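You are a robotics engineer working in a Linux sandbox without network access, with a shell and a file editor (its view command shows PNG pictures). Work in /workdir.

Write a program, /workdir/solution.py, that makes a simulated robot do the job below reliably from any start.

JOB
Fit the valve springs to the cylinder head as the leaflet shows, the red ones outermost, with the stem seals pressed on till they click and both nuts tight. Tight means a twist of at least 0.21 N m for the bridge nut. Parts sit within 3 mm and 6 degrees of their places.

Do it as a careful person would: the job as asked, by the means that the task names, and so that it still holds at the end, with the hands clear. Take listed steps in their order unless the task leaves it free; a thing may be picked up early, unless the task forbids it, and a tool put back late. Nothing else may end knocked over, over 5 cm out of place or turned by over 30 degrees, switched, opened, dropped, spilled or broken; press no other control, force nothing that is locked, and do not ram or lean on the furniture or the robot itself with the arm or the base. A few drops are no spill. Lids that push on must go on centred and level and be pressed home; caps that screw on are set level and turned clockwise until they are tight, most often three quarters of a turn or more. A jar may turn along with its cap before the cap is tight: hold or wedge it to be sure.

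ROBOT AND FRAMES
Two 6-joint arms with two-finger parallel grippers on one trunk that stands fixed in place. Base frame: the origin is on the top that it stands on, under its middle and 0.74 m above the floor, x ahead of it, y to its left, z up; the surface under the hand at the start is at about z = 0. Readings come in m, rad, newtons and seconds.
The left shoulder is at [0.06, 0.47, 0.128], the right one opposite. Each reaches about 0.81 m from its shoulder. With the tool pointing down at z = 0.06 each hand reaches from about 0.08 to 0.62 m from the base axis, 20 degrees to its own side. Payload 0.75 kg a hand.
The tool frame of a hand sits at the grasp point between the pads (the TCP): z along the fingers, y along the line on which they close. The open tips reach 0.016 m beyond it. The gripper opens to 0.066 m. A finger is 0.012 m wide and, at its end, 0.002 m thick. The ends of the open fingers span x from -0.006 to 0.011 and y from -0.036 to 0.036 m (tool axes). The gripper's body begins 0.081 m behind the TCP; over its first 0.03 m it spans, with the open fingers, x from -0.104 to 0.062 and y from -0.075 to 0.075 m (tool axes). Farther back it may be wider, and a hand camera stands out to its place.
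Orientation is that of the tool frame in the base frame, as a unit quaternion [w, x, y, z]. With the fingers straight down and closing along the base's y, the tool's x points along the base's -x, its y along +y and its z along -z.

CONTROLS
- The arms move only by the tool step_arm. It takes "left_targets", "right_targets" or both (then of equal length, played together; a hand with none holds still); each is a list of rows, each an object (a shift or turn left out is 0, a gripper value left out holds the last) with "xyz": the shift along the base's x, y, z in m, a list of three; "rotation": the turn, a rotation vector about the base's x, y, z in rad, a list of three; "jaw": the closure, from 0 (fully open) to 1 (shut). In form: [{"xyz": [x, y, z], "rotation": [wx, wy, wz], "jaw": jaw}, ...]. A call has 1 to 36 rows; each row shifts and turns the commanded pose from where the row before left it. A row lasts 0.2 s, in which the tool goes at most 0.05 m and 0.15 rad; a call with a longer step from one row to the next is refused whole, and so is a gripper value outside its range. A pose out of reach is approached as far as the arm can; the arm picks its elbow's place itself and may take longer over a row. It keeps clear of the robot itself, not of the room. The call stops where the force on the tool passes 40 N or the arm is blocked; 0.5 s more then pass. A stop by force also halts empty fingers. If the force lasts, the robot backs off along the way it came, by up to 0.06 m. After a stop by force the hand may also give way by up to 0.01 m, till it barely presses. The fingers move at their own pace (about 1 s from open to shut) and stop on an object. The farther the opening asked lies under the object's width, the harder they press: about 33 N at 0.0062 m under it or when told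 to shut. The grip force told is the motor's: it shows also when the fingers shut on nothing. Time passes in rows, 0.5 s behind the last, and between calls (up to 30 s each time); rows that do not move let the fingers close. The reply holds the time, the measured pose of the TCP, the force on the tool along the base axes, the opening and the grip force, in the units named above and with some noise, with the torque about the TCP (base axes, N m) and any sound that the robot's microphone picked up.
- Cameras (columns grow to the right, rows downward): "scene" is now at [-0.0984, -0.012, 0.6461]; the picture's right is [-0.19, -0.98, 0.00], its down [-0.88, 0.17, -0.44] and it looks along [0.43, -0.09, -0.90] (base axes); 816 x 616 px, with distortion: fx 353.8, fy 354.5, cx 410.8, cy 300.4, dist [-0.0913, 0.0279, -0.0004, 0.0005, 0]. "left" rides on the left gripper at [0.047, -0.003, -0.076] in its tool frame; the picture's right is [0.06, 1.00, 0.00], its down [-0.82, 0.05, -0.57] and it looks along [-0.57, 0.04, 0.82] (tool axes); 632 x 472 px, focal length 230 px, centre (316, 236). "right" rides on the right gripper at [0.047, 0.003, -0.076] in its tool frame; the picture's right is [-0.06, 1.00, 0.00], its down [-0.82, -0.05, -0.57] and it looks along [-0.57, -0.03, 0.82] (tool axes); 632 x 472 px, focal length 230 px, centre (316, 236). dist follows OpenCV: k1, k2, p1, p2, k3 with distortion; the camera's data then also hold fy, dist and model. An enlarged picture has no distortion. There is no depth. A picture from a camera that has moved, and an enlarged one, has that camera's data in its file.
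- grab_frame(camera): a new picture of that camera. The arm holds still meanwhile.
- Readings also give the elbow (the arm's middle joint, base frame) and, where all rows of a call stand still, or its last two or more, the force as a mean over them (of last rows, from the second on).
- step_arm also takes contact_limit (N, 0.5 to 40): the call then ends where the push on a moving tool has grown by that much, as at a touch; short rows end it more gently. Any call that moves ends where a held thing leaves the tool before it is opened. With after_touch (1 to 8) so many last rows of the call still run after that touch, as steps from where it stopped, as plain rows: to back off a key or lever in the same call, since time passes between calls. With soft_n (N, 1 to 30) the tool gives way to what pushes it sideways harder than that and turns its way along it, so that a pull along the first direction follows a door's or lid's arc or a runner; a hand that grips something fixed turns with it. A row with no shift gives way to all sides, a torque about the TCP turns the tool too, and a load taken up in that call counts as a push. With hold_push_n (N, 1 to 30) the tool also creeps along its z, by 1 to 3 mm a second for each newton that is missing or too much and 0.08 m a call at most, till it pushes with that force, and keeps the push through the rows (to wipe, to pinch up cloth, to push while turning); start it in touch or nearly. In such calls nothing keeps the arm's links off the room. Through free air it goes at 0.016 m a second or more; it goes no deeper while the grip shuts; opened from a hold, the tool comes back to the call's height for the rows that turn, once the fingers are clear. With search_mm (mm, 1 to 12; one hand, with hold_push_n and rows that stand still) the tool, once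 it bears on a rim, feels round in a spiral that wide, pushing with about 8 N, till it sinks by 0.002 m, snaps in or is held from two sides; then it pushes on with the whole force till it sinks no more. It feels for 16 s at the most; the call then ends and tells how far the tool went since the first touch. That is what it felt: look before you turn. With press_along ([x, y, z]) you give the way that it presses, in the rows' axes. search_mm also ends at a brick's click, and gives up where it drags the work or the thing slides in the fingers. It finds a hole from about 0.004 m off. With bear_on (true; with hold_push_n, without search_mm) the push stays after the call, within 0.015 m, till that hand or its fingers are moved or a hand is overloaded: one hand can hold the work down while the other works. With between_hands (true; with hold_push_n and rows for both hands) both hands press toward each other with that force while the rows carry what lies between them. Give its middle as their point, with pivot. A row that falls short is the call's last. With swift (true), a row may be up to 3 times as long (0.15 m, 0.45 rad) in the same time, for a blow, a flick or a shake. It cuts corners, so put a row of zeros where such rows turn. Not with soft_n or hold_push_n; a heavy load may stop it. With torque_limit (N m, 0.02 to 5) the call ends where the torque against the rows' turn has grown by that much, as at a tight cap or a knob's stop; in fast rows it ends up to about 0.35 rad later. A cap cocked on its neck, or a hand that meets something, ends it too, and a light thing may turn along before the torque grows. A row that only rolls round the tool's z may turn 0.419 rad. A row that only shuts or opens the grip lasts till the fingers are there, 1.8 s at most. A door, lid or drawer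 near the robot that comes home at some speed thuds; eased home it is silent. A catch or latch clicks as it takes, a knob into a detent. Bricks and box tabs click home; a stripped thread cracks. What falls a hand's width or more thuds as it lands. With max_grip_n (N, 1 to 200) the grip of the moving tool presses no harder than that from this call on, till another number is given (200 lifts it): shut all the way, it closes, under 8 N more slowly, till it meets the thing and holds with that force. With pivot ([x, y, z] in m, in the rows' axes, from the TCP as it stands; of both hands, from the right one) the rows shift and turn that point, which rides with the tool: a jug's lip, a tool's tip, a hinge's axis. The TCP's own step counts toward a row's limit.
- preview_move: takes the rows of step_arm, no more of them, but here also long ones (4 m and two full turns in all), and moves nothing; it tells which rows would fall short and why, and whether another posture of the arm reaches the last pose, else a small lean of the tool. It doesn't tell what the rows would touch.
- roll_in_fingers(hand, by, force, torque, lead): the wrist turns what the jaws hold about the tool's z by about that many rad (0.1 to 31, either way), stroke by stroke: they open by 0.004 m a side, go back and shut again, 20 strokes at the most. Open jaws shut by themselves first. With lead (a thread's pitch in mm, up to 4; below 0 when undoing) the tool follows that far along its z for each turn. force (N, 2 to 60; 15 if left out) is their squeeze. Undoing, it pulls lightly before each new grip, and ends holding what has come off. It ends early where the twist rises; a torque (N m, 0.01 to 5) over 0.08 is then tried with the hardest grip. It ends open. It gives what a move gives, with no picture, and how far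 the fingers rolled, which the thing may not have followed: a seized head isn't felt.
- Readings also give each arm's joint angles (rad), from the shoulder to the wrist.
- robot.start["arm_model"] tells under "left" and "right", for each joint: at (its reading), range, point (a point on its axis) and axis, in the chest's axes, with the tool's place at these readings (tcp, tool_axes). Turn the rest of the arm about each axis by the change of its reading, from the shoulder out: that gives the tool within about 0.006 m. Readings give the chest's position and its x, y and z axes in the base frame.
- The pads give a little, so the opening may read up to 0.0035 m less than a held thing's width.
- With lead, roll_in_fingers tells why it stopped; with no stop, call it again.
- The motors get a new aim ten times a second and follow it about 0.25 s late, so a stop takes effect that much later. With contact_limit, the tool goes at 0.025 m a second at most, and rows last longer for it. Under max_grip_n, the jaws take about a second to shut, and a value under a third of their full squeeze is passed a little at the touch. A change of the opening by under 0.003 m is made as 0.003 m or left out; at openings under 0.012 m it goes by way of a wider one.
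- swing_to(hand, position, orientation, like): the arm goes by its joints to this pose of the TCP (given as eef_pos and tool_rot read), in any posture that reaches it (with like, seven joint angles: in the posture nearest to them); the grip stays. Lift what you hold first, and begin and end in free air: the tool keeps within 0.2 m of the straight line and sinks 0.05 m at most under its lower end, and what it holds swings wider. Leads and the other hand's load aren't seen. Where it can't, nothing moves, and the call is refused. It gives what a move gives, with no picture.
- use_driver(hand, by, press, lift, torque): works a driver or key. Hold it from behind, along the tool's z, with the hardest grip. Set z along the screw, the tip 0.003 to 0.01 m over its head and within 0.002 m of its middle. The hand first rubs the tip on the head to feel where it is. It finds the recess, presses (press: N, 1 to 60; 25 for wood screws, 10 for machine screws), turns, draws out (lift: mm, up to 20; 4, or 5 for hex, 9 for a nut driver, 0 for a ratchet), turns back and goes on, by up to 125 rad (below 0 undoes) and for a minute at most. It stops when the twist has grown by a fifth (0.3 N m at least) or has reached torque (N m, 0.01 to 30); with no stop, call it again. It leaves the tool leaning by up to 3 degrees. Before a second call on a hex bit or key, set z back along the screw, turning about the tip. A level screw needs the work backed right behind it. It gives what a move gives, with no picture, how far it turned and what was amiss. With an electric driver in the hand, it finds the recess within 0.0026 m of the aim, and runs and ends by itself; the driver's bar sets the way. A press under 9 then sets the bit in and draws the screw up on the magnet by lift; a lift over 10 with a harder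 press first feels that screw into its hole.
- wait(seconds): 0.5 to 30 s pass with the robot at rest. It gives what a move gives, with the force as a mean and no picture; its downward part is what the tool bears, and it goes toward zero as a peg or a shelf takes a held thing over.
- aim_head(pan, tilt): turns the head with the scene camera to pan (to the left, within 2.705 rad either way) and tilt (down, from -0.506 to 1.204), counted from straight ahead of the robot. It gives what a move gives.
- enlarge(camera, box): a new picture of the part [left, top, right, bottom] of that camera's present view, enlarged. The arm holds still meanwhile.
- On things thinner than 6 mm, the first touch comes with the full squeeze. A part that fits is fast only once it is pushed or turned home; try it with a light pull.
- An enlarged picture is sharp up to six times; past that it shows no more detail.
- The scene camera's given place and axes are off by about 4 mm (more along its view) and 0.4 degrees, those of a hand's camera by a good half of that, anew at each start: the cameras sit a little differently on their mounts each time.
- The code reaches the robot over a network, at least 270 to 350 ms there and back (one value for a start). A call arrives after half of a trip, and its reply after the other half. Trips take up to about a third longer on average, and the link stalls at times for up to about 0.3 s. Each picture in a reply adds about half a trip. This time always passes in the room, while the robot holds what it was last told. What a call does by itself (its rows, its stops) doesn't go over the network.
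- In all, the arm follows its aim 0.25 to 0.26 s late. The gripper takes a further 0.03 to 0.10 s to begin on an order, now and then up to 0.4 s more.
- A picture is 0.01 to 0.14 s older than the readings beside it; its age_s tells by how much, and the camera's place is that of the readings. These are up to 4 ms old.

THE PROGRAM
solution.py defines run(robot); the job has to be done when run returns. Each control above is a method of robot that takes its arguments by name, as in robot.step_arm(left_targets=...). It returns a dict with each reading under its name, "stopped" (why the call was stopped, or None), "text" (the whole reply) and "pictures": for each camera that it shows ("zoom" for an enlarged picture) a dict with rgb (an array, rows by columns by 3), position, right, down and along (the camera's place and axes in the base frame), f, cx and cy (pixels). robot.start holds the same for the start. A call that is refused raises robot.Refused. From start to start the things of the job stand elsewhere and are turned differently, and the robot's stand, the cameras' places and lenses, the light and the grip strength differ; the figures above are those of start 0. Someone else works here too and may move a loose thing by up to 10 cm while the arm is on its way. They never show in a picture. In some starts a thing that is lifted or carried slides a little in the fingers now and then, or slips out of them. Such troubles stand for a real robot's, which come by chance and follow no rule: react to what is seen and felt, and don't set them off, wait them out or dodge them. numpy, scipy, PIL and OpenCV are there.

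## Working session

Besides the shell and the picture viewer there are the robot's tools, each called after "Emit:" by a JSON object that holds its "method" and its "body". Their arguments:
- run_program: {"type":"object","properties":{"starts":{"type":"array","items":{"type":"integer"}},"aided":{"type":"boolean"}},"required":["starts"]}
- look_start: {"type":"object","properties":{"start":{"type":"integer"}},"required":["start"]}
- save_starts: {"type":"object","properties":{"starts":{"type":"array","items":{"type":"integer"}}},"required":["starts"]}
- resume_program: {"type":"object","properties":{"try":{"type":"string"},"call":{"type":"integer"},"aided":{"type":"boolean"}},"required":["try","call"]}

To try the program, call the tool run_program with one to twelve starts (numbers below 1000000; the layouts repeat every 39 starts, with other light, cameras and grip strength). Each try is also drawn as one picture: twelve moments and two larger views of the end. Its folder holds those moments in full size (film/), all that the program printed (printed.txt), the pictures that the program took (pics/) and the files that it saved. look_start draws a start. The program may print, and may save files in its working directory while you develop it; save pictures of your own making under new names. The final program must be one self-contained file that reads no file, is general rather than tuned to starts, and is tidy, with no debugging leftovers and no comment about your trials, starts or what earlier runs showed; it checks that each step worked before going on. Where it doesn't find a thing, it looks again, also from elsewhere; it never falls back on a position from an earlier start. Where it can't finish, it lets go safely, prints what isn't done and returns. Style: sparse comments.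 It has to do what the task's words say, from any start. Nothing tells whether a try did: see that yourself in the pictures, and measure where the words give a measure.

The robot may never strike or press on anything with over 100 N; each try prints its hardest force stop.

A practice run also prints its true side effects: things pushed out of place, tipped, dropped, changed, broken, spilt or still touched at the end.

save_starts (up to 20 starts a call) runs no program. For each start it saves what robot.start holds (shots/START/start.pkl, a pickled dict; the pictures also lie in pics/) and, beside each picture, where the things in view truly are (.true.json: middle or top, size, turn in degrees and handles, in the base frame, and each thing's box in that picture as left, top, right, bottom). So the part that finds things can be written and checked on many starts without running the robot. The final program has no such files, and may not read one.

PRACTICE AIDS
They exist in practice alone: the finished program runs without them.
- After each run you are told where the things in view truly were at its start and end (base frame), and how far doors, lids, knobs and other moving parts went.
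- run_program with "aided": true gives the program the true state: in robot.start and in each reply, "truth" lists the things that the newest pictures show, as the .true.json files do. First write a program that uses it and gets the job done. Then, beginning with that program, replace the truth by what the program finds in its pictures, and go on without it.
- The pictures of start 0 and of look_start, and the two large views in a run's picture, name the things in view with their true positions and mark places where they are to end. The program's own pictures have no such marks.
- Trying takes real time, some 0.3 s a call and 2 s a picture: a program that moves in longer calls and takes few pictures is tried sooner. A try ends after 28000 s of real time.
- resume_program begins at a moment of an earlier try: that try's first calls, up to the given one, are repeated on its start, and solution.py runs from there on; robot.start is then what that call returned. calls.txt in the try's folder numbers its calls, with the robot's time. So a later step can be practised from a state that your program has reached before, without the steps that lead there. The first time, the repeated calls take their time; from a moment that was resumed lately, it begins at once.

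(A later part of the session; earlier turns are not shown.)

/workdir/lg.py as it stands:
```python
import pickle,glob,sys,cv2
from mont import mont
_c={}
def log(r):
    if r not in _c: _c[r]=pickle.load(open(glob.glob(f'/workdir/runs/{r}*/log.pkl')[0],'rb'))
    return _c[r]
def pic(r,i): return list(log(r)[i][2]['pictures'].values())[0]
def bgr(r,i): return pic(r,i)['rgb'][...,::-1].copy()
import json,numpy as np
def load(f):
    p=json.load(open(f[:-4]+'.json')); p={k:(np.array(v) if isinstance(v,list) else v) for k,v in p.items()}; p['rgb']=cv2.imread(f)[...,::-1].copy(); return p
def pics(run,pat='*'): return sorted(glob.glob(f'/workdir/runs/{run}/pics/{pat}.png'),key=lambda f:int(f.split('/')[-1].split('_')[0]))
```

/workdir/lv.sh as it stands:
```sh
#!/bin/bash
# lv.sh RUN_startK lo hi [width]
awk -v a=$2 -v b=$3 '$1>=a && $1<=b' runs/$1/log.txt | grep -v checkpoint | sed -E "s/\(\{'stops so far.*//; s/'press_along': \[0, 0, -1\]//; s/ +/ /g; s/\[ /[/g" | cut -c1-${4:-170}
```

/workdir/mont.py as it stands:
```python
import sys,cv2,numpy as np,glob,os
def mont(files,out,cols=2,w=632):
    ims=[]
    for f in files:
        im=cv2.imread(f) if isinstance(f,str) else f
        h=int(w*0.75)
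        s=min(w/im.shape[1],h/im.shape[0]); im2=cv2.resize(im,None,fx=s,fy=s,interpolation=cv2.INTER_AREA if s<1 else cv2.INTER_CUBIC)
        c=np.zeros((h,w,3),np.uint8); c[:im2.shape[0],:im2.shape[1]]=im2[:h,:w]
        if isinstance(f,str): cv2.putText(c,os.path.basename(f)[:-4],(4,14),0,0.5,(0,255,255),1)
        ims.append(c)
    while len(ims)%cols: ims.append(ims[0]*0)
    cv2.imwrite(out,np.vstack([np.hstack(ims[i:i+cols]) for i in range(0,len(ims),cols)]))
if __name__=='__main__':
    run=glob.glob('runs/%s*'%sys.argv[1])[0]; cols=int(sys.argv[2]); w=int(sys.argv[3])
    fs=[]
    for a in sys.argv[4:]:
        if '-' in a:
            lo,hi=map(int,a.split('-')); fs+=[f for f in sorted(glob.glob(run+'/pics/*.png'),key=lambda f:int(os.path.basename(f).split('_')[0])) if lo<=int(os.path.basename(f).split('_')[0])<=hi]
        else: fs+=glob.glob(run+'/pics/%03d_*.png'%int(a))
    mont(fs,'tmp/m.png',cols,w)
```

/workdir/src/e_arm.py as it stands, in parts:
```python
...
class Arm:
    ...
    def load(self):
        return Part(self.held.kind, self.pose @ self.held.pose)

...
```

```bash
cd /workdir; grep -h "end real" runs/022_*/log.txt; for s in 1 2 4 6; do echo "=== $s"; awk '/##### advance bridge/{f=1} f' runs/022_start$s/log.txt | grep -E "#####|TROUBLE|TRUTH|over seat|stroke|held|  grip" | sed -E 's/ +/ /g; s/stopped in row ([0-9]+) \((left|right) hand\): //; s/; the commanded pose is now the measured one//' | cut -c1-130 | head -48; done
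```

```text
1865  4667 end real 6027 cpu 179 rss 400
 913  1574 end real 1876 cpu 289 rss 430
 831  1578 end real 1925 cpu 291 rss 428
1056  1852 end real 2342 cpu 176 rss 428
 580  1023 end real 1013 cpu 122 rss 491
 828  1748 end real 2208 cpu 157 rss 409
 915  1614 end real 2274 cpu 146 rss 392
 704  1210 end real 1439 cpu 220 rss 415
=== 1
 566 1053 ##### advance bridge 0 attempt 0
 574 1066 grip bridge tilt 0 lean 0 [ 3.5 0. 12.8] cost 0.4 [0. 3.]
 584 1083 held [ 3.43 -0.02 13.03] [ 0. 0. -1.] width 33.7
 587 1088 held [ 3.3 -0.05 13.44] [ 0. 0.01 -1. ] width 33.7
 590 1092 held [ 3.32 -0.04 13.41] [ 0. 0.01 -1. ] width 33.7
 597 1105 held [ 3.35 -0.04 17.8 ] [-0. -0.01 -1. ] width 33.7
 597 1105 over seat [ 0.61 0.4 -0.57] tilt 0.6
 601 1112 TRUTH spring bridge [0.326, -0.05, 0.122] tilt 0
 601 1112 over seat [ 0.8 0.45 -0.72] tilt 0.3
 601 1112 ##### advance nut 113 attempt 0
 605 1120 grip nut tilt 1 lean 23 [ 4.46 0. 14.11] cost 0.3 [0.1 3.1 inf inf]
 614 1136 held [ 3.58 -0.03 13.23] [-0.39 -0. -0.92] width 28.5
 617 1142 held [ 3.64 -0.04 13.38] [-0.39 -0. -0.92] width 28.5
 622 1146 held [ 3.64 -0.05 13.4 ] [-0.39 0. -0.92] width 28.5
 630 1157 held [ 3.34 -0.02 13.59] [-0.41 -0. -0.91] width 28.5
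 630 1157 over seat [-0.07 -0.39 7.47] tilt 0.1
 634 1162 TRUTH bridge nut [0.325, 0.063, 0.142] tilt 0
 634 1162 over seat [-0.21 -0.4 7.7 ] tilt 0.4
 634 1162 ##### advance nut -113 attempt 0
 638 1171 grip nut tilt 0 lean 8 [ 3.17 0. 12.28] cost 0.0 [ 0. 3. inf inf]
 647 1184 held [ 2.56 -0.06 12.34] [ 0.13 0.01 -0.99] width 28.9
 650 1190 held [ 2.57 -0.07 12.28] [ 0.13 0.01 -0.99] width 28.9
 653 1192 held [ 2.59 -0.06 12.24] [ 0.13 0.01 -0.99] width 28.9
 660 1202 held [ 2.51 -0.07 12.39] [ 0.13 0.01 -0.99] width 28.9
 660 1202 over seat [0.65 0.27 7. ] tilt 0.2
 664 1207 TRUTH bridge nut [0.325, -0.163, 0.142] tilt 0
 664 1207 over seat [0.58 0.13 7.23] tilt 0.9
 664 1207 ##### run_down 113 attempt 0
 668 1218 TRUTH bridge nut [0.325, 0.063, 0.142] tilt 0
 668 1218 over seat [ 0.2 -1.21 7.12] tilt 0.1
 674 1234 stroke 0.22 None q6 2.57 [-0.2, 0.2, 0.06] None nut in tool [-0.31 0.83 13.23]
 677 1243 TRUTH bridge nut [0.325, 0.063, 0.141] tilt 0
 677 1243 over seat [ 0.37 -1.27 6.52] tilt 0.8
 681 1255 stroke 0.22 None q6 2.57 [-0.03, 0.15, 0.06] None nut in tool [-0.36 0.81 13.3 ]
 684 1264 TRUTH bridge nut [0.325, 0.063, 0.14] tilt 0
 684 1264 over seat [ 0.47 -1.28 5.5 ] tilt 0.5
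 687 1276 stroke 0.22 None q6 2.57 [-0.16, 0.0, 0.06] None nut in tool [ 0.8 0.65 13.32]
 690 1285 TRUTH bridge nut [0.325, 0.063, 0.139] tilt 0
 690 1285 over seat [ 0.31 -1.21 4.73] tilt 0.6
 693 1296 stroke 0.22 None q6 2.57 [-0.13, -0.13, 0.07] None nut in tool [ 0.73 0.79 10.68]
 696 1306 TRUTH bridge nut [0.325, 0.063, 0.138] tilt 0
 696 1306 over seat [ 0.48 -1.39 3.54] tilt 0.5
 701 1319 stroke 0.1 None q6 2.57 [0.09, 0.06, 0.05] None nut in tool [ 0.5 0.72 12.63]
 704 1329 TRUTH bridge nut [0.325, 0.063, 0.137] tilt 0
 704 1329 over seat [ 0.29 -1.63 2.69] tilt 0.9
 709 1345 stroke 0.1 None q6 2.57 [0.07, 0.11, 0.02] None nut in tool [-0.79 1.27 14.2 ]
 713 1355 TRUTH bridge nut [0.325, 0.063, 0.136] tilt 0
 713 1355 over seat [ 0.23 -1.32 1.48] tilt 0.6
=== 2
 553 975 ##### advance bridge 0 attempt 0
 557 982 grip bridge tilt 41 lean 41 [ 3.5 0. 12.8] cost 1.2 [0. 3.]
 570 1006 held [ 3.28 0. 13.75] [-0.01 0. -1. ] width 33.9
 573 1015 held [ 2.18 -0.2 14.62] [-0.02 0.13 -0.99] width 33.9
 577 1021 held [ 2.12 -0.18 14.71] [-0.02 0.13 -0.99] width 33.9
 581 1030 held [ 2.17 -0.18 14.61] [-0.02 0.14 -0.99] width 33.9
 581 1030 over seat [ 0.46 -0.21 -0.42] tilt 0.3
 585 1038 TRUTH spring bridge [0.325, -0.051, 0.122] tilt 0
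 585 1038 over seat [ 0.28 -0.08 -1.08] tilt 0.2
 585 1038 ##### advance nut 113 attempt 0
 589 1045 grip nut tilt 61 lean 8 [ 1.52 0. 11.32] cost 0.2 [ 1. inf 7. inf]
 598 1059 held [ 1.99 0.05 11.27] [ 0.8 -0. -0.6] width 28.4
 601 1069 held [ 1.92 -0.02 11.19] [ 0.8 0.01 -0.6 ] width 28.4
 604 1072 held [ 1.86 -0.06 11.27] [ 0.8 0.01 -0.6 ] width 28.4
 612 1083 held [ 1.86 -0.06 11.27] [ 0.8 0.01 -0.6 ] width 28.4
 612 1083 over seat [ 1.15 1.18 12.87] tilt 0.7
 613 1088 > step r 5 [0. 0. 0.] {'hold_push_n': 8.0, 'press_along': [0, 0, -1], 'search_mm': 3.5} pos [317.8 64.1 154.9] F [-0.1 -
 615 1088 held [ 1.92 -0. 11.06] [ 0.82 -0. -0.58] width 28.4
 615 1088 over seat [0.48 0.35 7.08] tilt 0.8
 619 1093 TRUTH bridge nut [0.325, 0.063, 0.142] tilt 0
 619 1093 over seat [0.45 0.3 6.95] tilt 1.0
 619 1093 ##### advance nut -113 attempt 0
 623 1103 grip nut tilt 1 lean 0 [ 3.5 0. 12.3] cost 0.0 [ 0. 3. inf inf]
 633 1119 held [ 3.54 -0.06 12.04] [-0.01 0. -1. ] width 28.7
 636 1124 held [ 3.47 -0.06 12.08] [-0.01 0. -1. ] width 28.7
 639 1127 held [ 3.5 -0.07 12.03] [-0.01 0.01 -1. ] width 28.7
 644 1134 held [ 3.53 -0.11 12.11] [-0.01 0.02 -1. ] width 28.7
 644 1134 over seat [-0.16 0.29 7.16] tilt 0.4
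 648 1140 TRUTH bridge nut [0.325, -0.163, 0.142] tilt 0
 648 1140 over seat [-0.1 0.42 7.07] tilt 0.4
 648 1140 ##### run_down 113 attempt 0
 652 1151 TRUTH bridge nut [0.325, 0.063, 0.142] tilt 0
 652 1151 over seat [ 0.81 -1.03 7.44] tilt 0.4
 657 1166 stroke 0.22 None q6 2.57 [-0.23, -0.08, 0.08] None nut in tool [ 2.04 0.79 12.13]
 660 1176 TRUTH bridge nut [0.325, 0.063, 0.141] tilt 0
 660 1176 over seat [ 0.93 -0.95 6.37] tilt 0.6
 665 1192 stroke 0.22 None q6 2.56 [0.16, -0.09, 0.13] None nut in tool [ 0.32 0.5 13.1 ]
 669 1202 TRUTH bridge nut [0.325, 0.063, 0.14] tilt 0
 669 1202 over seat [ 0.78 -0.92 5.2 ] tilt 0.4
 674 1216 stroke 0.22 None q6 2.56 [0.16, -0.05, 0.1] None nut in tool [ 1.39 0.59 11.56]
 677 1226 TRUTH bridge nut [0.325, 0.063, 0.139] tilt 0
 677 1226 over seat [ 0.76 -1.09 4.49] tilt 0.5
 682 1240 stroke 0.22 None q6 2.57 [0.0, -0.03, 0.1] None nut in tool [ 0.54 0.65 12.29]
 685 1250 TRUTH bridge nut [0.325, 0.063, 0.138] tilt 0
 685 1250 over seat [ 0.84 -0.89 3.25] tilt 0.3
 689 1265 stroke 0.1 None q6 2.56 [-0.02, -0.03, 0.13] None nut in tool [-0.28 0.64 12.79]
 693 1275 TRUTH bridge nut [0.325, 0.063, 0.137] tilt 0
 693 1275 over seat [ 0.62 -1.05 2.63] tilt 0.8
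=== 4
 509 958 ##### advance bridge 0 attempt 0
 513 964 grip bridge tilt 6 lean 15 [ 3.5 0. 12.8] cost 0.1 [0.1 3.9]
 520 978 held [ 4.4 -0.13 13.97] [-0.34 0.06 -0.94] width 33.5
 523 986 held [ 4.43 -0.14 14.43] [-0.34 0.05 -0.94] width 33.5
 526 990 held [ 4.35 -0.16 14.56] [-0.34 0.05 -0.94] width 33.5
 534 1002 held [ 4.24 -0.14 14.59] [-0.35 0.05 -0.94] width 33.5
 534 1002 over seat [ 0.27 0.79 -0.58] tilt 0.3
 538 1007 TRUTH spring bridge [0.325, 0.05, 0.122] tilt 0
 538 1007 over seat [ 0.28 0.91 -1.4 ] tilt 0.2
 538 1007 ##### advance nut 113 attempt 0
 542 1014 grip nut tilt 1 lean 45 [ 1.73 0. 13.57] cost 0.6 [1. 3.6 7.2 inf]
 550 1031 held [ 3.79 -0.05 14.76] [ 0.71 -0. -0.71] width 28.5
 554 1043 held [ 3.61 -0.07 14.76] [ 0.71 0. -0.71] width 28.5
 557 1046 held [ 3.6 -0.08 14.75] [ 0.71 0. -0.7 ] width 28.5
 564 1056 held [ 3.55 -0.1 14.75] [ 0.72 0.01 -0.7 ] width 28.1
 564 1056 over seat [-0.03 -0.83 7.83] tilt 0.3
 568 1060 TRUTH bridge nut [0.325, 0.163, 0.142] tilt 0
 568 1060 over seat [-0.07 -0.48 7.4 ] tilt 0.4
 568 1060 ##### advance nut -113 attempt 0
 572 1069 grip nut tilt 0 lean 0 [ 3.5 0. 12.3] cost 0.0 [ 0. 3. inf inf]
 582 1084 held [ 4.67 -0.01 12.34] [-0.01 -0.01 -1. ] width 28.5
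 585 1088 held [ 4.62 -0.01 12.47] [-0.01 -0.01 -1. ] width 28.5
 589 1093 held [ 4.65 0.01 12.43] [-0.01 -0.01 -1. ] width 28.5
 593 1099 held [ 4.63 0.02 12.5 ] [-0.02 -0.01 -1. ] width 28.5
 593 1099 over seat [0.23 0.85 6.87] tilt 0.1
 597 1104 TRUTH bridge nut [0.325, -0.063, 0.142] tilt 0
 597 1104 over seat [0.37 0.56 6.6 ] tilt 0.1
 597 1104 ##### run_down 113 attempt 0
 601 1116 TRUTH bridge nut [0.325, 0.163, 0.142] tilt 0
 601 1116 over seat [ 0.1 -0.66 7.57] tilt 0.2
 604 1128 stroke 0.22 None q6 2.49 [-0.13, -0.01, 0.09] None nut in tool [ 0.87 0.15 11.69]
 607 1137 TRUTH bridge nut [0.325, 0.163, 0.141] tilt 0
 607 1137 over seat [ 0.38 -0.58 6.65] tilt 0.1
 612 1151 stroke 0.22 None q6 2.49 [0.08, -0.09, 0.09] None nut in tool [ 1.19 -0.05 12.51]
 615 1160 TRUTH bridge nut [0.325, 0.163, 0.14] tilt 0
 615 1160 over seat [ 0.39 -0.56 5.6 ] tilt 0.3
 619 1173 stroke 0.22 None q6 2.48 [0.06, 0.1, 0.05] None nut in tool [ 2.75 -0.16 11.76]
 622 1182 TRUTH bridge nut [0.325, 0.163, 0.139] tilt 0
 622 1182 over seat [ 0.25 -0.67 5.01] tilt 0.7
 627 1195 stroke 0.22 None q6 2.49 [0.12, 0.12, 0.03] None nut in tool [-0.02 0.27 12.46]
 630 1205 TRUTH bridge nut [0.325, 0.163, 0.138] tilt 0
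 630 1205 over seat [-0.01 -0.56 3.64] tilt 0.2
 634 1218 stroke 0.1 None q6 2.49 [0.03, -0.02, 0.04] None nut in tool [ 0.15 0.01 13.22]
 637 1227 TRUTH bridge nut [0.325, 0.163, 0.137] tilt 0
 637 1227 over seat [ 0.23 -0.42 2.61] tilt 0.4
 641 1244 stroke 0.1 None q6 2.49 [-0.11, -0.03, 0.09] None nut in tool [ 1.72 0. 11.35]
 644 1253 TRUTH bridge nut [0.325, 0.163, 0.136] tilt 0
 644 1253 over seat [ 0.37 -0.5 1.51] tilt 0.1
=== 6
 446 789 ##### advance bridge 0 attempt 0
 450 796 grip bridge tilt 17 lean 17 [ 3.5 0. 12.8] cost 0.2 [0. 3.]
 460 815 held [ 3.48 -0.05 12.5 ] [ 0.01 0.02 -1. ] width 33.5
 463 822 held [ 3.23 -0.06 13.33] [ 0.01 0.01 -1. ] width 33.5
 467 829 held [ 3.26 -0.04 13.26] [ 0.01 0.01 -1. ] width 33.5
 474 842 held [ 3.2 -0.03 13.24] [ 0.05 0.01 -1. ] width 33.5
 474 842 over seat [ 0.27 0.75 14.24] tilt 2.8
 477 864 held [ 4.13 -0.02 11.94] [ 0. -0.01 -1. ] width 33.5
 477 864 over seat [-0.24 0.87 -0.76] tilt 0.3
 481 871 TRUTH spring bridge [0.274, -0.05, 0.122] tilt 0
 481 871 over seat [-0.56 0.15 -1.01] tilt 1.0
 481 871 ##### advance nut 113 attempt 0
 485 877 grip nut tilt 1 lean 15 [ 4.15 0. 14.21] cost 0.1 [0.1 3.1 inf inf]
 494 892 held [ 4.67 0. 13.56] [-0.26 -0. -0.96] width 28.3
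 497 898 held [ 4.69 0.01 13.71] [-0.26 -0. -0.96] width 28.3
 500 901 held [ 4.7 -0.01 13.69] [-0.26 -0. -0.96] width 28.3
 506 910 held [ 4.68 0.03 13.73] [-0.26 -0. -0.96] width 28.3
 506 910 over seat [ 0.16 0.13 12.58] tilt 1.1
 509 930 held [ 4.82 0.05 12.6 ] [-0.3 -0.01 -0.95] width 28.3
 509 930 over seat [-0.03 -0.22 7.35] tilt 0.1
 518 941 TRUTH bridge nut [0.27, 0.063, 0.143] tilt 45
 518 941 over seat [-5.79 -0.88 8.7 ] tilt 45.4
 518 941 TROUBLE a nut does not sit right
 521 948 ##### advance nut 113 attempt 1
 526 958 grip nut tilt 45 lean 33 [ 4.15 0. 12.21] cost 0.4 [0.1 3.7 inf inf]
 534 975 held [ 3.99 0.09 12.36] [-0.26 -0.01 -0.97] width 28.7
 537 981 held [ 4.09 0.01 12.08] [-0.26 0. -0.96] width 28.7
 540 984 held [ 4.03 0.04 12.19] [-0.26 -0. -0.97] width 28.7
 548 996 held [ 3.81 0.04 12.36] [-0.27 -0. -0.96] width 28.6
 548 996 over seat [0.19 0.09 7.45] tilt 0.3
 552 1001 TRUTH bridge nut [0.275, 0.063, 0.142] tilt 0
 552 1001 over seat [ 0.11 -0.41 7.06] tilt 0.1
 552 1001 ##### advance nut -113 attempt 0
 557 1011 grip nut tilt 2 lean 15 [ 2.85 0. 12.21] cost 0.2 [0.1 3.1 inf inf]
 565 1022 held [ 3.95 0. 12.68] [ 0.25 -0. -0.97] width 29.0
 568 1027 held [ 3.98 -0.01 12.69] [ 0.25 -0. -0.97] width 29.0
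 571 1030 held [ 4.01 0.01 12.63] [ 0.25 -0. -0.97] width 29.0
 576 1037 held [ 4.11 0.03 12.8 ] [ 0.24 -0.01 -0.97] width 28.9
 576 1037 over seat [0.4 0.45 7.01] tilt 0.6
 580 1043 TRUTH bridge nut [0.275, -0.163, 0.142] tilt 0
 580 1043 over seat [0.18 0.6 7.08] tilt 1.7
 580 1043 ##### run_down 113 attempt 0
 584 1054 TRUTH bridge nut [0.275, 0.063, 0.142] tilt 0
 584 1054 over seat [ 0.99 -1.07 7.32] tilt 0.4
 588 1067 stroke 0.22 None q6 2.57 [0.07, 0.1, 0.05] None nut in tool [ 1.62 0.12 10.32]
 591 1076 TRUTH bridge nut [0.275, 0.063, 0.141] tilt 0
 591 1076 over seat [ 1.26 -1.31 6.34] tilt 0.3
 596 1090 stroke 0.22 None q6 2.57 [0.1, 0.0, 0.07] None nut in tool [ 0.93 0.1 12.07]
```

```bash
cd /workdir && for s in 2 4; do echo "=== $s"; awk '/##### run_down 113/{f=1} f' runs/022_start$s/log.txt | grep -E "#####|TROUBLE|TRUTH|stroke" | sed -E 's/ +/ /g; s/stopped in row ([0-9]+) \((left|right) hand\): //; s/; the commanded pose is now the measured one//; s/ nut in tool//; s/TRUTH bridge nut//;s/the torque grew by the amount asked/STOP/' | cut -c1-100 | sed -n '13,42p'; done; cat > tmp/q.py <<'E'
import pickle,sys
for s in (2,4,6,1):
    c=pickle.load(open('/workdir/runs/022_start%d/calls.pkl'%s,'rb')); last=None; o=[]
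    for n,name,kw,r in c:
        for t in r.get('truth',[]):
            if t['name']=='spring bridge':
                k=(t['centre'][2],t['tilt'],tuple(t['foot_top_z']))
                if k!=last and k[0]>0.12 and k[0]<0.135: o.append((n,)+k)
                last=k
    print(s,o[:16])
E
./py tmp/q.py
```

```text
=== 2
 696 1292 stroke 0.1 None q6 2.56 [-0.14, 0.15, 0.09] None [ 1.16 0.68 11.45]
 699 1301  [0.325, 0.063, 0.136] tilt 0
 704 1317 stroke 0.1 None q6 2.56 [-0.13, 0.04, 0.08] None [ 0.81 0.34 12.93]
 707 1326  [0.325, 0.063, 0.135] tilt 0
 712 1344 stroke 0.1 None q6 2.56 [0.11, -0.09, 0.1] None [ 0.74 0.89 12.98]
 715 1354  [0.325, 0.063, 0.134] tilt 0
 719 1361 stroke 0.1 STOP q6 -1.75 [0.26, 0.21, -0.11] None [-0.1 -1.23 14.52]
 721 1365 ##### run_down -113 attempt 0
 726 1381  [0.325, -0.163, 0.142] tilt 2
 730 1396 stroke 0.22 None q6 2.57 [0.08, 0.22, 0.16] None [ 0.7 2.38 11.76]
 733 1405  [0.325, -0.163, 0.141] tilt 0
 737 1420 stroke 0.22 None q6 2.56 [-0.07, 0.15, 0.23] None [ 0.09 2.25 11.88]
 740 1429  [0.325, -0.163, 0.14] tilt 0
 745 1440 stroke 0.22 STOP q6 -1.23 [-0.02, 0.05, -0.27] None [-4.65 -2.13 13.37]
 750 1448 stroke 0.28 None q6 -2.51 [-0.18, -0.17, -0.21] None [ 3.12 -0.19 14.68]
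 753 1451  [0.325, -0.163, 0.14] tilt 0
 758 1462 stroke 0.22 STOP q6 -1.04 [-0.02, 0.0, -0.21] None [-2.9 -2.03 14.09]
 762 1470 stroke 0.28 None q6 -2.52 [-0.13, -0.12, -0.2] None [ 4.73 -0.45 12.65]
 765 1472  [0.325, -0.163, 0.14] tilt 0
 769 1484 stroke 0.22 STOP q6 0.53 [0.02, 0.04, -0.3] None [-4.27 0.09 11.82]
 773 1494 stroke 0.28 None q6 -2.51 [0.01, -0.06, -0.24] None [ 5.7 -0.42 13.01]
 776 1497  [0.325, -0.163, 0.14] tilt 0
 782 1510 stroke 0.22 STOP q6 0.13 [0.04, 0.01, -0.29] None [-4.9 -0.48 13.65]
 787 1521 stroke 0.28 None q6 -2.51 [0.0, -0.06, -0.23] None [ 6.25 -0.34 14.48]
 790 1524  [0.325, -0.163, 0.14] tilt 0
 795 1538 stroke 0.22 STOP q6 0.61 [0.07, 0.09, -0.27] None [-4.19 0.48 13.14]
 800 1550 stroke 0.28 None q6 -2.51 [0.08, 0.04, -0.27] None [ 6.17 -0.29 15.07]
 803 1553  [0.325, -0.163, 0.14] tilt 0
 809 1567 stroke 0.22 STOP q6 0.55 [0.06, -0.03, -0.27] None [-3.67 0.27 13.22]
 813 1579 stroke 0.28 None q6 -2.51 [-0.1, -0.03, -0.29] None [ 8.39 0.05 12.61]
=== 4
 641 1244 stroke 0.1 None q6 2.49 [-0.11, -0.03, 0.09] None [ 1.72 0. 11.35]
 644 1253  [0.325, 0.163, 0.136] tilt 0
 650 1269 stroke 0.1 None q6 2.49 [-0.06, -0.03, 0.08] None [ 1.2 -0.18 12.75]
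 653 1278  [0.325, 0.163, 0.135] tilt 0
 657 1295 stroke 0.1 None q6 2.48 [-0.07, -0.03, 0.12] None [ 0.7 -0.05 13.88]
 660 1304  [0.325, 0.163, 0.134] tilt 0
 664 1319 stroke 0.1 STOP q6 2.06 [0.12, 0.01, -0.13] None [ 0.84 0.16 11.66]
 666 1323 ##### run_down -113 attempt 0
 671 1341  [0.325, -0.062, 0.149] tilt 4
 675 1354 stroke 0.22 None q6 2.51 [0.03, -0.04, 0.03] None [ 0.45 2.89 16.05]
 678 1363  [0.321, -0.059, 0.149] tilt 4
 683 1377 stroke 0.22 None q6 2.52 [-0.01, -0.04, 0.04] None [ 0.1 2.65 14.26]
 686 1387  [0.317, -0.055, 0.149] tilt 4
 691 1400 stroke 0.22 None q6 2.52 [-0.11, 0.02, 0.07] None [-1.02 1.68 11.41]
 698 1419  [0.314, -0.051, 0.148] tilt 4
 704 1440 stroke 0.22 None q6 2.52 [-0.01, -0.05, 0.02] None [ 0.48 3.25 14.72]
 712 1459  [0.311, -0.05, 0.148] tilt 4
 717 1480 stroke 0.22 None q6 2.51 [-0.06, 0.04, 0.06] None [ 0.46 3.19 14.17]
 725 1499  [0.308, -0.049, 0.148] tilt 4
 730 1519 stroke 0.22 None q6 2.51 [0.08, -0.05, 0.04] None [ 2.35 3.9 14.41]
 737 1538  [0.301, -0.051, 0.08] tilt 180
 737 1538 TROUBLE a nut is not in its place
 739 1542 ##### run_down -113 attempt 1
 746 1559  [0.301, -0.051, 0.08] tilt 180
 746 1559 TROUBLE a nut is not in its place
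 749 1566 ##### run_down -113 attempt 2
 756 1582  [0.301, -0.051, 0.08] tilt 180
 756 1582 TROUBLE a nut is not in its place
 759 1588 ##### run_down -113 attempt 3
 766 1604  [0.301, -0.051, 0.08] tilt 180
2 [(579, 0.122, 1, (0.117, 0.127)), (582, 0.122, 0, (0.117, 0.127)), (711, 0.124, 2, (0.116, 0.133)), (712, 0.125, 2, (0.116, 0.133)), (719, 0.125, 2, (0.115, 0.135)), (729, 0.125, 2, (0.116, 0.134)), (737, 0.124, 2, (0.116, 0.133)), (769, 0.124, 1, (0.116, 0.132)), (773, 0.124, 2, (0.116, 0.133)), (782, 0.124, 1, (0.116, 0.132)), (787, 0.124, 2, (0.116, 0.133)), (795, 0.124, 1, (0.116, 0.132)), (800, 0.124, 2, (0.116, 0.133)), (809, 0.124, 1, (0.116, 0.132)), (813, 0.124, 2, (0.116, 0.133)), (823, 0.124, 1, (0.116, 0.132))]
4 [(532, 0.122, 1, (0.117, 0.127)), (535, 0.122, 0, (0.117, 0.127)), (657, 0.124, 2, (0.116, 0.133)), (664, 0.128, 4, (0.114, 0.142)), (674, 0.129, 5, (0.113, 0.144)), (675, 0.129, 5, (0.114, 0.144)), (676, 0.128, 4, (0.114, 0.143)), (679, 0.128, 4, (0.114, 0.142)), (680, 0.128, 4, (0.114, 0.143)), (691, 0.128, 4, (0.114, 0.142)), (692, 0.128, 4, (0.114, 0.143))]
6 [(475, 0.122, 0, (0.117, 0.127)), (645, 0.124, 1, (0.116, 0.132)), (646, 0.124, 2, (0.116, 0.133)), (655, 0.126, 3, (0.115, 0.137)), (664, 0.126, 3, (0.115, 0.136)), (665, 0.125, 2, (0.115, 0.134)), (672, 0.124, 2, (0.115, 0.133)), (679, 0.124, 1, (0.115, 0.132)), (686, 0.123, 1, (0.116, 0.131))]
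1 [(595, 0.122, 0, (0.117, 0.127)), (724, 0.125, 2, (0.116, 0.134)), (731, 0.126, 3, (0.115, 0.138)), (1638, 0.126, 3, (0.115, 0.137)), (1639, 0.126, 3, (0.115, 0.138)), (1664, 0.126, 3, (0.115, 0.137)), (1665, 0.126, 3, (0.115, 0.138))]
```

View /workdir/runs/022_start4/film.png

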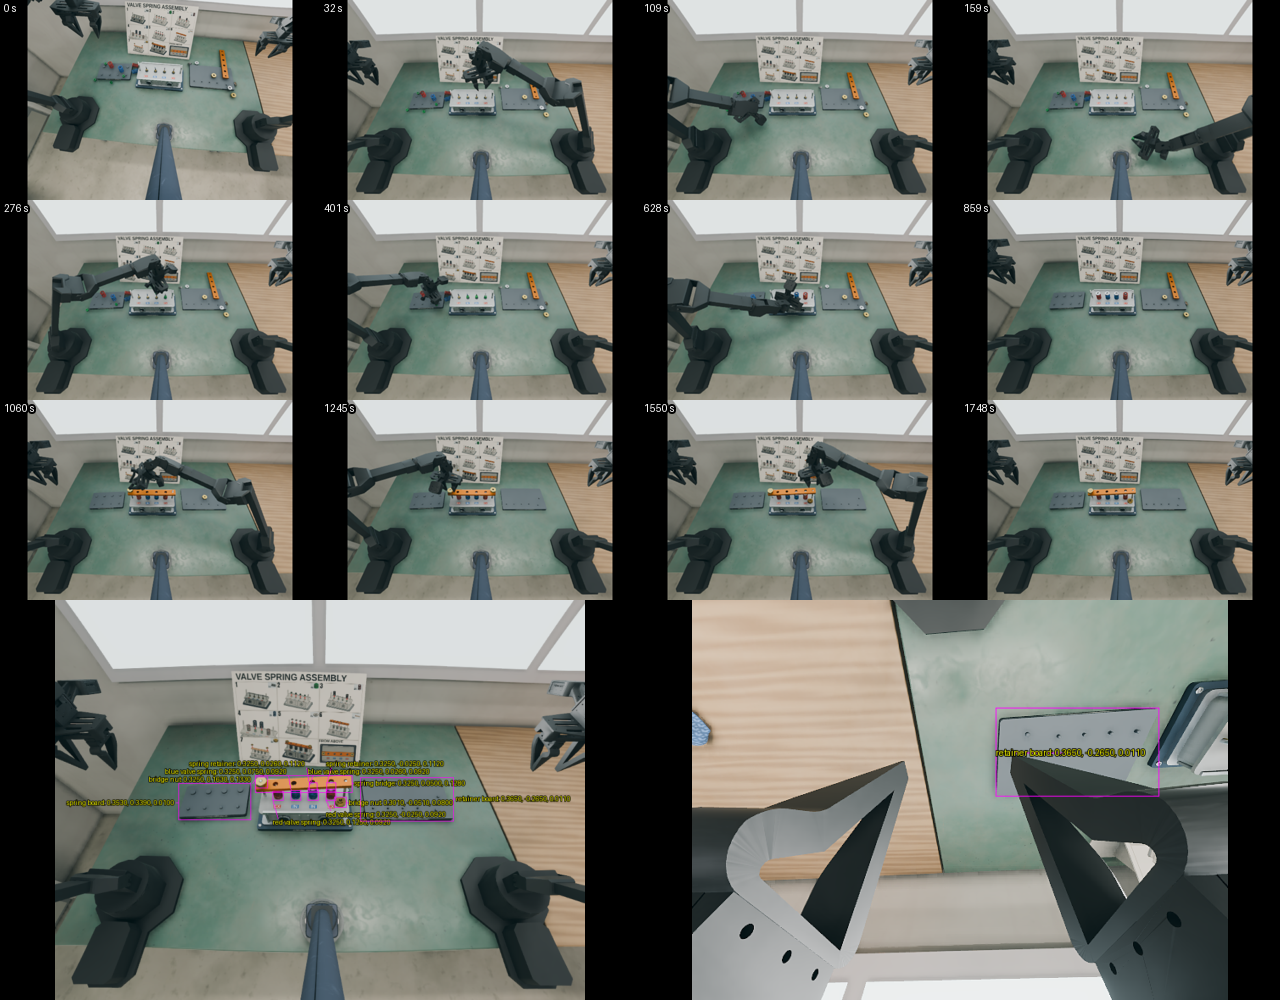

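```bash
cd /workdir && n=$(grep -m1 "##### advance bridge" runs/022_start8/log.txt | awk '{print $1}'); ./lv.sh 022_start8 $n $((n+16)) 190; n=$(grep -m1 "##### advance bridge" runs/022_start13/log.txt | awk '{print $1}'); echo $n; grep -E "found bridge|recheck bridge|TROUBLE" runs/022_start13/log.txt | cut -c1-120 | head -24
```

```text
 439 794 recheck retainer 0.45 [227.4 -122.9 112.5] t1 moved [0.75 0.61 0.46]
 439 794 TRUTH spring retainer [0.226, -0.124, 0.112] tilt 0
 439 794 over seat [0.75 0.61 0.46] tilt 0.6
 439 794 ##### advance bridge 0 attempt 0
 440 797 > step r 1 [0. 0. 0.] 0.24242424242424243 pos [230.6 -127.3 162.4] F [-0.6 -0.1 -2.1] w 50.4 
 441 800 > step r 14 [60. -250.9 -92.1] pos [290.7 -374.5 81.1] F [3. 2.1 0.3] w 50.4 
 442 800 sight retainer board 0.41 13 [-0.64 -0.02 -0.47 -0.11 0.78 0.03]
 443 800 recheck bridge 0.02 [324.8 -362.4 16.5] t3 moved [0.75 0.55 -1.35]
 444 807 > step r 11 [-46.9 -95.1 219.4] pos [246. -469.9 298.4] F [0. 0.4 -2.3] w 50.4 
649
  41    69   found bridge 0.45 [478.7 -420.2 15.4] t8
 435   860 TROUBLE a retainer did not go on
 488   942   recheck bridge 0.24 [476.3 -419.2 16.0] t9 moved [-2.49  0.94  0.61]
 554  1043   recheck bridge 0.02 [478.8 -421.5 16.6] t14 moved [ 2.53 -2.31  0.63]
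 583  1103   recheck bridge 0.39 [478.1 -421.2 14.3] t8 moved [ 1.88 -1.97 -1.72]
 610  1148 TROUBLE a retainer did not go on
 653  1218   recheck bridge 0.05 [464.9 -418.1 2.8] t65 moved [-13.24   3.09 -11.48]
 668  1226   found bridge 0.45 [477.4 -420.4 15.4] t8
 672  1243   recheck bridge 0.05 [463.1 -411.4 12.3] t67 moved [-14.23   8.99  -3.08]
 675  1249   found bridge 0.24 [477.7 -421.9 14.9] t6
 679  1256   recheck bridge 0.05 [467.9 -407.9 5.2] t67 moved [-9.79 13.95 -9.67]
 682  1262   found bridge 0.11 [477.7 -417.1 16.3] t7
 686  1268   recheck bridge 0.06 [466.0 -411.7 6.4] t65 moved [-11.72   5.43  -9.91]
 692  1285   found bridge 0.07 [480.1 -419.1 21.2] t21
 696  1294   recheck bridge 0.05 [462.8 -408.6 15.0] t67 moved [-17.3   10.53  -6.18]
 699  1302   found bridge 0.06 [437.0 -511.2 18.8] t6
 703  1310   recheck bridge 0.03 [426.1 -480.5 24.3] t68 moved [-10.85  30.65   5.52]
 706  1318   found bridge 0.24 [474.7 -419.4 16.6] t8
 710  1325   recheck bridge 0.06 [455.3 -425.3 15.8] t65 moved [-19.37  -5.87  -0.81]
 713  1332   found bridge 0.25 [477.6 -420.4 15.3] t8
 717  1339   recheck bridge 0.07 [464.0 -419.8 2.9] t65 moved [-13.66   0.63 -12.47]
 723  1356   found bridge 0.15 [532.6 -284.6 12.7] t9
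 727  1366   recheck bridge 0.01 [539.0 -285.8 20.7] t54 moved [ 6.44 -1.2   7.97]
 755  1420   found bridge 0.07 [475.6 -416.7 12.3] t27
```

```bash
cd /workdir && awk '/##### advance retainer/{f=1} f' runs/022_start31/log.txt | grep -E "#####|TROUBLE|  grip|rest cost|fitting cost| held" | sed -E 's/ +/ /g' | cut -c1-130 | sed -n '13,62p'; for s in 1 2 4 6 8 10 13 31; do echo "$s: $(grep -c TROUBLE runs/022_start$s/log.txt)"; grep TROUBLE runs/022_start$s/log.txt | sed -E 's/ +/ /g;s/stopped in row.*hand\)://' | cut -c1-100 | awk '{n=$1;$1="";$2="";c[$0]++; if(!f[$0])f[$0]=n} END{for(k in c)print "    ",c[k],"x first",f[k],k}'; done
```

```text
 374 686 held [ 3.75 0. 13.49] [-0.01 0. -1. ] width 25.5
 379 693 held [ 3.7 0.02 13.53] [-0. -0. -1.] width 25.5
 383 698 ##### advance retainer -25 attempt 0
 387 705 grip retainer tilt 179 lean 0 [ 3.5 0. 12.3] cost 0.5 [inf inf inf inf inf 9.2]
 397 721 held [ 3.32 0.01 10.42] [0.01 0.01 1. ] width 25.8
 397 721 fitting cost inf right lean 179
 397 721 rest cost 12.6 (retainer 0.00 [150.0 -100.0 5.0] t180, 'lean 1')
 399 728 held [ 3.36 0. 10.27] [0.01 0.01 1. ] width 25.8
 403 737 ##### advance retainer -25 attempt 1
 407 740 grip retainer tilt 179 lean 0 [ 3.5 0. 12.3] cost 0.5 [inf inf inf inf inf 9.8]
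 416 755 held [ 3.19 0.07 12.31] [0.01 0. 1. ] width 25.8
 416 755 fitting cost inf right lean 179
 416 755 rest cost 9.9 (retainer 0.00 [110.0 -160.0 5.0] t180, 'lean 1')
 418 758 held [ 3.17 0.08 12.41] [0. 0.01 1. ] width 25.8
 422 768 ##### advance retainer -25 attempt 2
 426 771 grip retainer tilt 179 lean 0 [ 3.5 0. 12.3] cost 0.5 [ inf inf inf inf inf 10.4]
 435 785 held [ 3.46 -0.07 10.99] [0.01 0. 1. ] width 25.5
 435 785 fitting cost inf right lean 179
 435 785 rest cost 11.1 (retainer 0.00 [70.0 -140.0 5.0] t180, 'lean 1')
 437 788 held [ 3.46 -0.07 10.96] [0.01 0. 1. ] width 25.5
 441 798 ##### advance retainer -25 attempt 3
 445 801 grip retainer tilt 179 lean 0 [ 3.5 0. 12.3] cost 0.5 [inf inf inf inf inf 11.]
 454 814 held [ 3. 0.07 11.32] [0. 0.01 1. ] width 25.5
 454 814 fitting cost inf right lean 179
 454 814 rest cost 10.8 (retainer 0.00 [170.0 -120.0 5.0] t180, 'lean 1')
 456 818 held [ 3.01 0.07 11.3 ] [0. 0.01 1. ] width 25.5
 460 828 ##### advance retainer -25 attempt 4
 464 831 grip retainer tilt 179 lean 0 [ 3.5 0. 12.3] cost 0.5 [ inf inf inf inf inf 11.6]
 473 845 held [ 4.2 0.06 11.32] [0. 0. 1.] width 25.5
 473 845 fitting cost inf right lean 180
 473 845 rest cost 10.5 (retainer 0.00 [110.0 -160.0 5.0] t180, 'lean 0')
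 475 849 held [ 4.21 0.08 11.29] [0. 0. 1.] width 25.5
 479 859 ##### advance retainer -25 attempt 5
 483 862 grip retainer tilt 179 lean 0 [ 3.5 0. 12.3] cost 0.5 [ inf inf inf inf inf 11.7]
 493 877 held [ 4.59 0.06 13.19] [ 0.01 -0. 1. ] width 25.2
 493 877 fitting cost inf right lean 179
 493 877 rest cost 9.7 (retainer 0.00 [150.0 -160.0 5.0] t180, 'lean 1')
 495 881 held [ 4.53 0.04 13.32] [-0. -0.01 1. ] width 25.2
 499 892 ##### advance retainer -25 attempt 6
 503 894 grip retainer tilt 179 lean 0 [ 3.5 0. 12.3] cost 0.5 [ inf inf inf inf inf 11.7]
 513 910 held [ 3.08 0.07 11.04] [ 0. -0. 1.] width 25.5
 513 910 fitting cost inf right lean 180
 513 910 rest cost 10.9 (retainer 0.00 [110.0 -160.0 5.0] t180, 'lean 0')
 515 912 held [ 3.07 0.07 11.06] [0. 0. 1.] width 25.5
 519 923 ##### advance retainer -25 attempt 7
 523 925 grip retainer tilt 179 lean 0 [ 3.5 0. 12.3] cost 0.5 [ inf inf inf inf inf 11.7]
 532 939 held [ 3.3 0.03 11.29] [0.01 0. 1. ] width 25.2
 532 939 fitting cost inf right lean 179
 532 939 rest cost 10.7 (retainer 0.00 [70.0 -160.0 5.0] t180, 'lean 1')
 534 942 held [ 3.28 0.03 11.32] [0. 0.01 1. ] width 25.2
1: 13
     1 x first 327   TROUBLE a red spring is no longer where it was
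     1 x first 343   TROUBLE the left arm was stopped: the force on the tool changed by as much as was asked; t
     10 x first 844   TROUBLE a nut does not go down its stud
     1 x first 354   TROUBLE the left arm was stopped: the force on the tool passed its limit at 46 N (the read
2: 1
     1 x first 429   TROUBLE a retainer is no longer where it was
4: 10
     10 x first 737   TROUBLE a nut is not in its place
6: 1
     1 x first 518   TROUBLE a nut does not sit right
8: 10
     1 x first 654   TROUBLE the right arm was stopped: the force on the tool passed its limit at 47 N (the re
     2 x first 585   TROUBLE the right arm was stopped: the force on the tool passed its limit at 54 N (the re
     1 x first 539   TROUBLE the right arm was stopped: the force on the tool passed its limit at 46 N (the rea
     1 x first 492   TROUBLE the right arm was stopped: the force on the tool passed its limit at 40 N (the rea
     1 x first 701   TROUBLE the right arm was stopped: the force on the tool passed its limit at 52 N (the re
     1 x first 516   TROUBLE the right arm was stopped: the force on the tool passed its limit at 53 N (the rea
     1 x first 608   TROUBLE the right arm was stopped: the force on the tool passed its limit at 50 N (the re
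     1 x first 562   TROUBLE the right arm was stopped: the force on the tool passed its limit at 40 N (the re
     1 x first 677   TROUBLE the right arm was stopped: the force on the tool passed its limit at 56 N (the re
10: 16
     1 x first 861   TROUBLE the right arm was stopped: the force on the tool passed its limit at 47 N (the re
     1 x first 448   TROUBLE a blue spring does not sit right
     2 x first 311   TROUBLE the left arm was stopped: the force on the tool passed its limit at 41 N (the read
     1 x first 336   TROUBLE the left arm was stopped: the force on the tool passed its limit at 43 N (the read
     2 x first 789   TROUBLE the right arm was stopped: the force on the tool passed its limit at 62 N (the re
     1 x first 389   TROUBLE a red spring does not sit right
     2 x first 813   TROUBLE the right arm was stopped: the force on the tool passed its limit at 60 N (the re
     2 x first 717   TROUBLE the right arm was stopped: the force on the tool passed its limit at 48 N (the re
     3 x first 693   TROUBLE the right arm was stopped: the force on the tool passed its limit at 46 N (the re
     1 x first 205   TROUBLE a seal is no longer where it was
13: 2
     2 x first 435   TROUBLE a retainer did not go on
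31: 0
```

```bash
cd /workdir && ./lv.sh 022_start8 445 494 170 | grep -vE "sight|overview" | tail -22; ./py dm.py 022_start8 3 500 442-443 >/dev/null; cp tmp/m.png tmp/m1.png; ls runs/022_start8/dr | awk -F_ '$1>=440 && $1<=492' | tr '\n' ' '; ls runs/022_start13/dr | awk -F_ '$1>=650 && $1<=675' | tr '\n' ' '; cat dm.py
```

```text
 467 847 > step r 9 [-9.6 -141.6 -4. ] pos [244.5 -493.4 130.7] F [2.9 1.1 0.4] w 65.9 
 469 851 > step r 1 [0. 0. 0.] 0.0 pos [243.5 -493.4 130.6] F [2.1 0.1 0. ] w 65.9 
 470 854 > step r 9 [148.9 145.6 4.3] pos [390. -351.5 132.2] F [-1.2 -1.4 -0.5] w 65.9 
 472 858 > step r 1 [0. 0. 0.] 0.0 pos [390.6 -351. 132.2] F [-0.7 -0.3 -0.3] w 65.9 
 473 862 > step r 12 [-277.6 -24. -7. ] pos [117.6 -373.2 130.7] F [1.4 1. 1.2] w 65.9 
 474 862 found bridge 0.05 [309.3 -352.5 32.3] t7
 475 866 > step r 1 [0. 0. 0.] 0.24242424242424243 pos [116. -373.7 130.3] F [0.8 -1.2 0.3] w 50.0 
 476 868 > step r 9 [164.3 8.8 -33.5] pos [274.7 -365.2 92.9] F [-2.3 -0.3 -0.4] w 50.0 
 478 868 recheck bridge 0.03 [324.6 -362.7 18.0] t3 moved [15.32 -10.22 -14.23]
 479 873 > step r 1 [0. 0. 0.] 0.0 pos [276.2 -365.1 93.2] F [-1.1 -0.9 0.3] w 65.9 
 480 876 > step r 8 [109. -136.5 38.6] pos [385.1 -497.4 131.7] F [-4. 1.2 -1.9] w 65.9 
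 482 878 > step r 1 [0. 0. 0.] 0.0 pos [385.4 -498.3 131.8] F [-3.5 1.1 -0.6] w 65.9 
 483 881 > step r 13 [-130.4 287.1 43.6] pos [260. -216.4 168.2] F [0.1 0.3 -2.9] w 65.9 
 485 890 > step r 1 [0. 0. 0.] 0.0 pos [260.4 -215. 170.1] F [0.7 -0.6 -1.1] w 65.9 
 486 892 > step r 6 [131.3 7.9 -0.9] pos [386. -206.9 171.9] F [-4.1 -3.5 -0.8] w 65.9 
 488 894 > step r 1 [0. 0. 0.] 0.0 pos [386.9 -206.4 171.7] F [-3.2 -2.6 -1. ] w 65.9 
 489 897 > step r 11 [-262.5 -16.4 -5.1] pos [130.5 -221.8 170.8] F [1. 2.9 0.9] w 65.9 
 491 906 > step r 1 [0. 0. 0.] 0.0 pos [129.8 -222.5 170.2] F [2.7 2.3 0.6] w 65.9 
 492 911 > step r 25 [387.6 -127.7 -39.9] pos [509.8 -338. 173.5] F [-2.8 -1.6 -1.8] w 65.9 stopped in row 24 (right hand): the force on the tool passed its limit at 40 N
 492 911 TROUBLE the right arm was stopped: stopped in row 24 (right hand): the force on the tool passed its limit at 40 N (the readings are from after the stop); the com
 493 913 > step l 1 [0. 0. 0.] 0.3833333333333334 pos [256.3 468.7 303.5] F [-0.6 0.3 -0.1] w 40.7 
 494 914 > step r 1 [0. 0. 0.] 0.0 pos [509.9 -337.9 174. ] F [-3.5 -0.4 -2.1] w 65.9 
0442_278_sight.jpg 0443_280_part.jpg 0461_281_sight.jpg 0462_283_part.jpg 0477_284_sight.jpg 0478_286_part.jpg 0652_385_sight.jpg 0653_387_part.jpg 0671_388_sight.jpg 0672_390_part.jpg # dm.py RUN cols w lo-hi|idx ... : montage of the drawn fits
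import sys,glob,os
from mont import mont
run=glob.glob('runs/%s*'%sys.argv[1])[0]; fs=[]
al=sorted(glob.glob(run+'/dr/*.jpg'))
for a in sys.argv[4:]:
    tag=''
    if ':' in a: a,tag=a.split(':')
    lo,hi=map(int,(a+'-'+a).split('-')[:2]); fs+=[f for f in al if lo<=int(os.path.basename(f)[:4])<=hi and tag in f]
mont(fs,'tmp/m.png',int(sys.argv[2]),int(sys.argv[3]))
```

```bash
cd /workdir && ./py -c "
from mont import mont
mont(['runs/022_start8/dr/0442_278_sight.jpg','runs/022_start8/dr/0443_280_part.jpg','runs/022_start8/dr/0462_283_part.jpg','runs/022_start13/dr/0652_385_sight.jpg','runs/022_start13/dr/0653_387_part.jpg','runs/022_start13/dr/0672_390_part.jpg'],'tmp/m.png',3,480)"; sed -n '/def kept/,$p' dv.py | head -30
```

```text
def kept(f):
    key,ff,c,pose,clear,truth,rest=unp(f); shot=Shot(cv2.imread(index(f.split('/keep/')[0])[key])[...,::-1].copy(),ff,c,pose); shot.clear=cv2.imdecode(clear,0)
    return (shot,truth)+tuple(rest)
```

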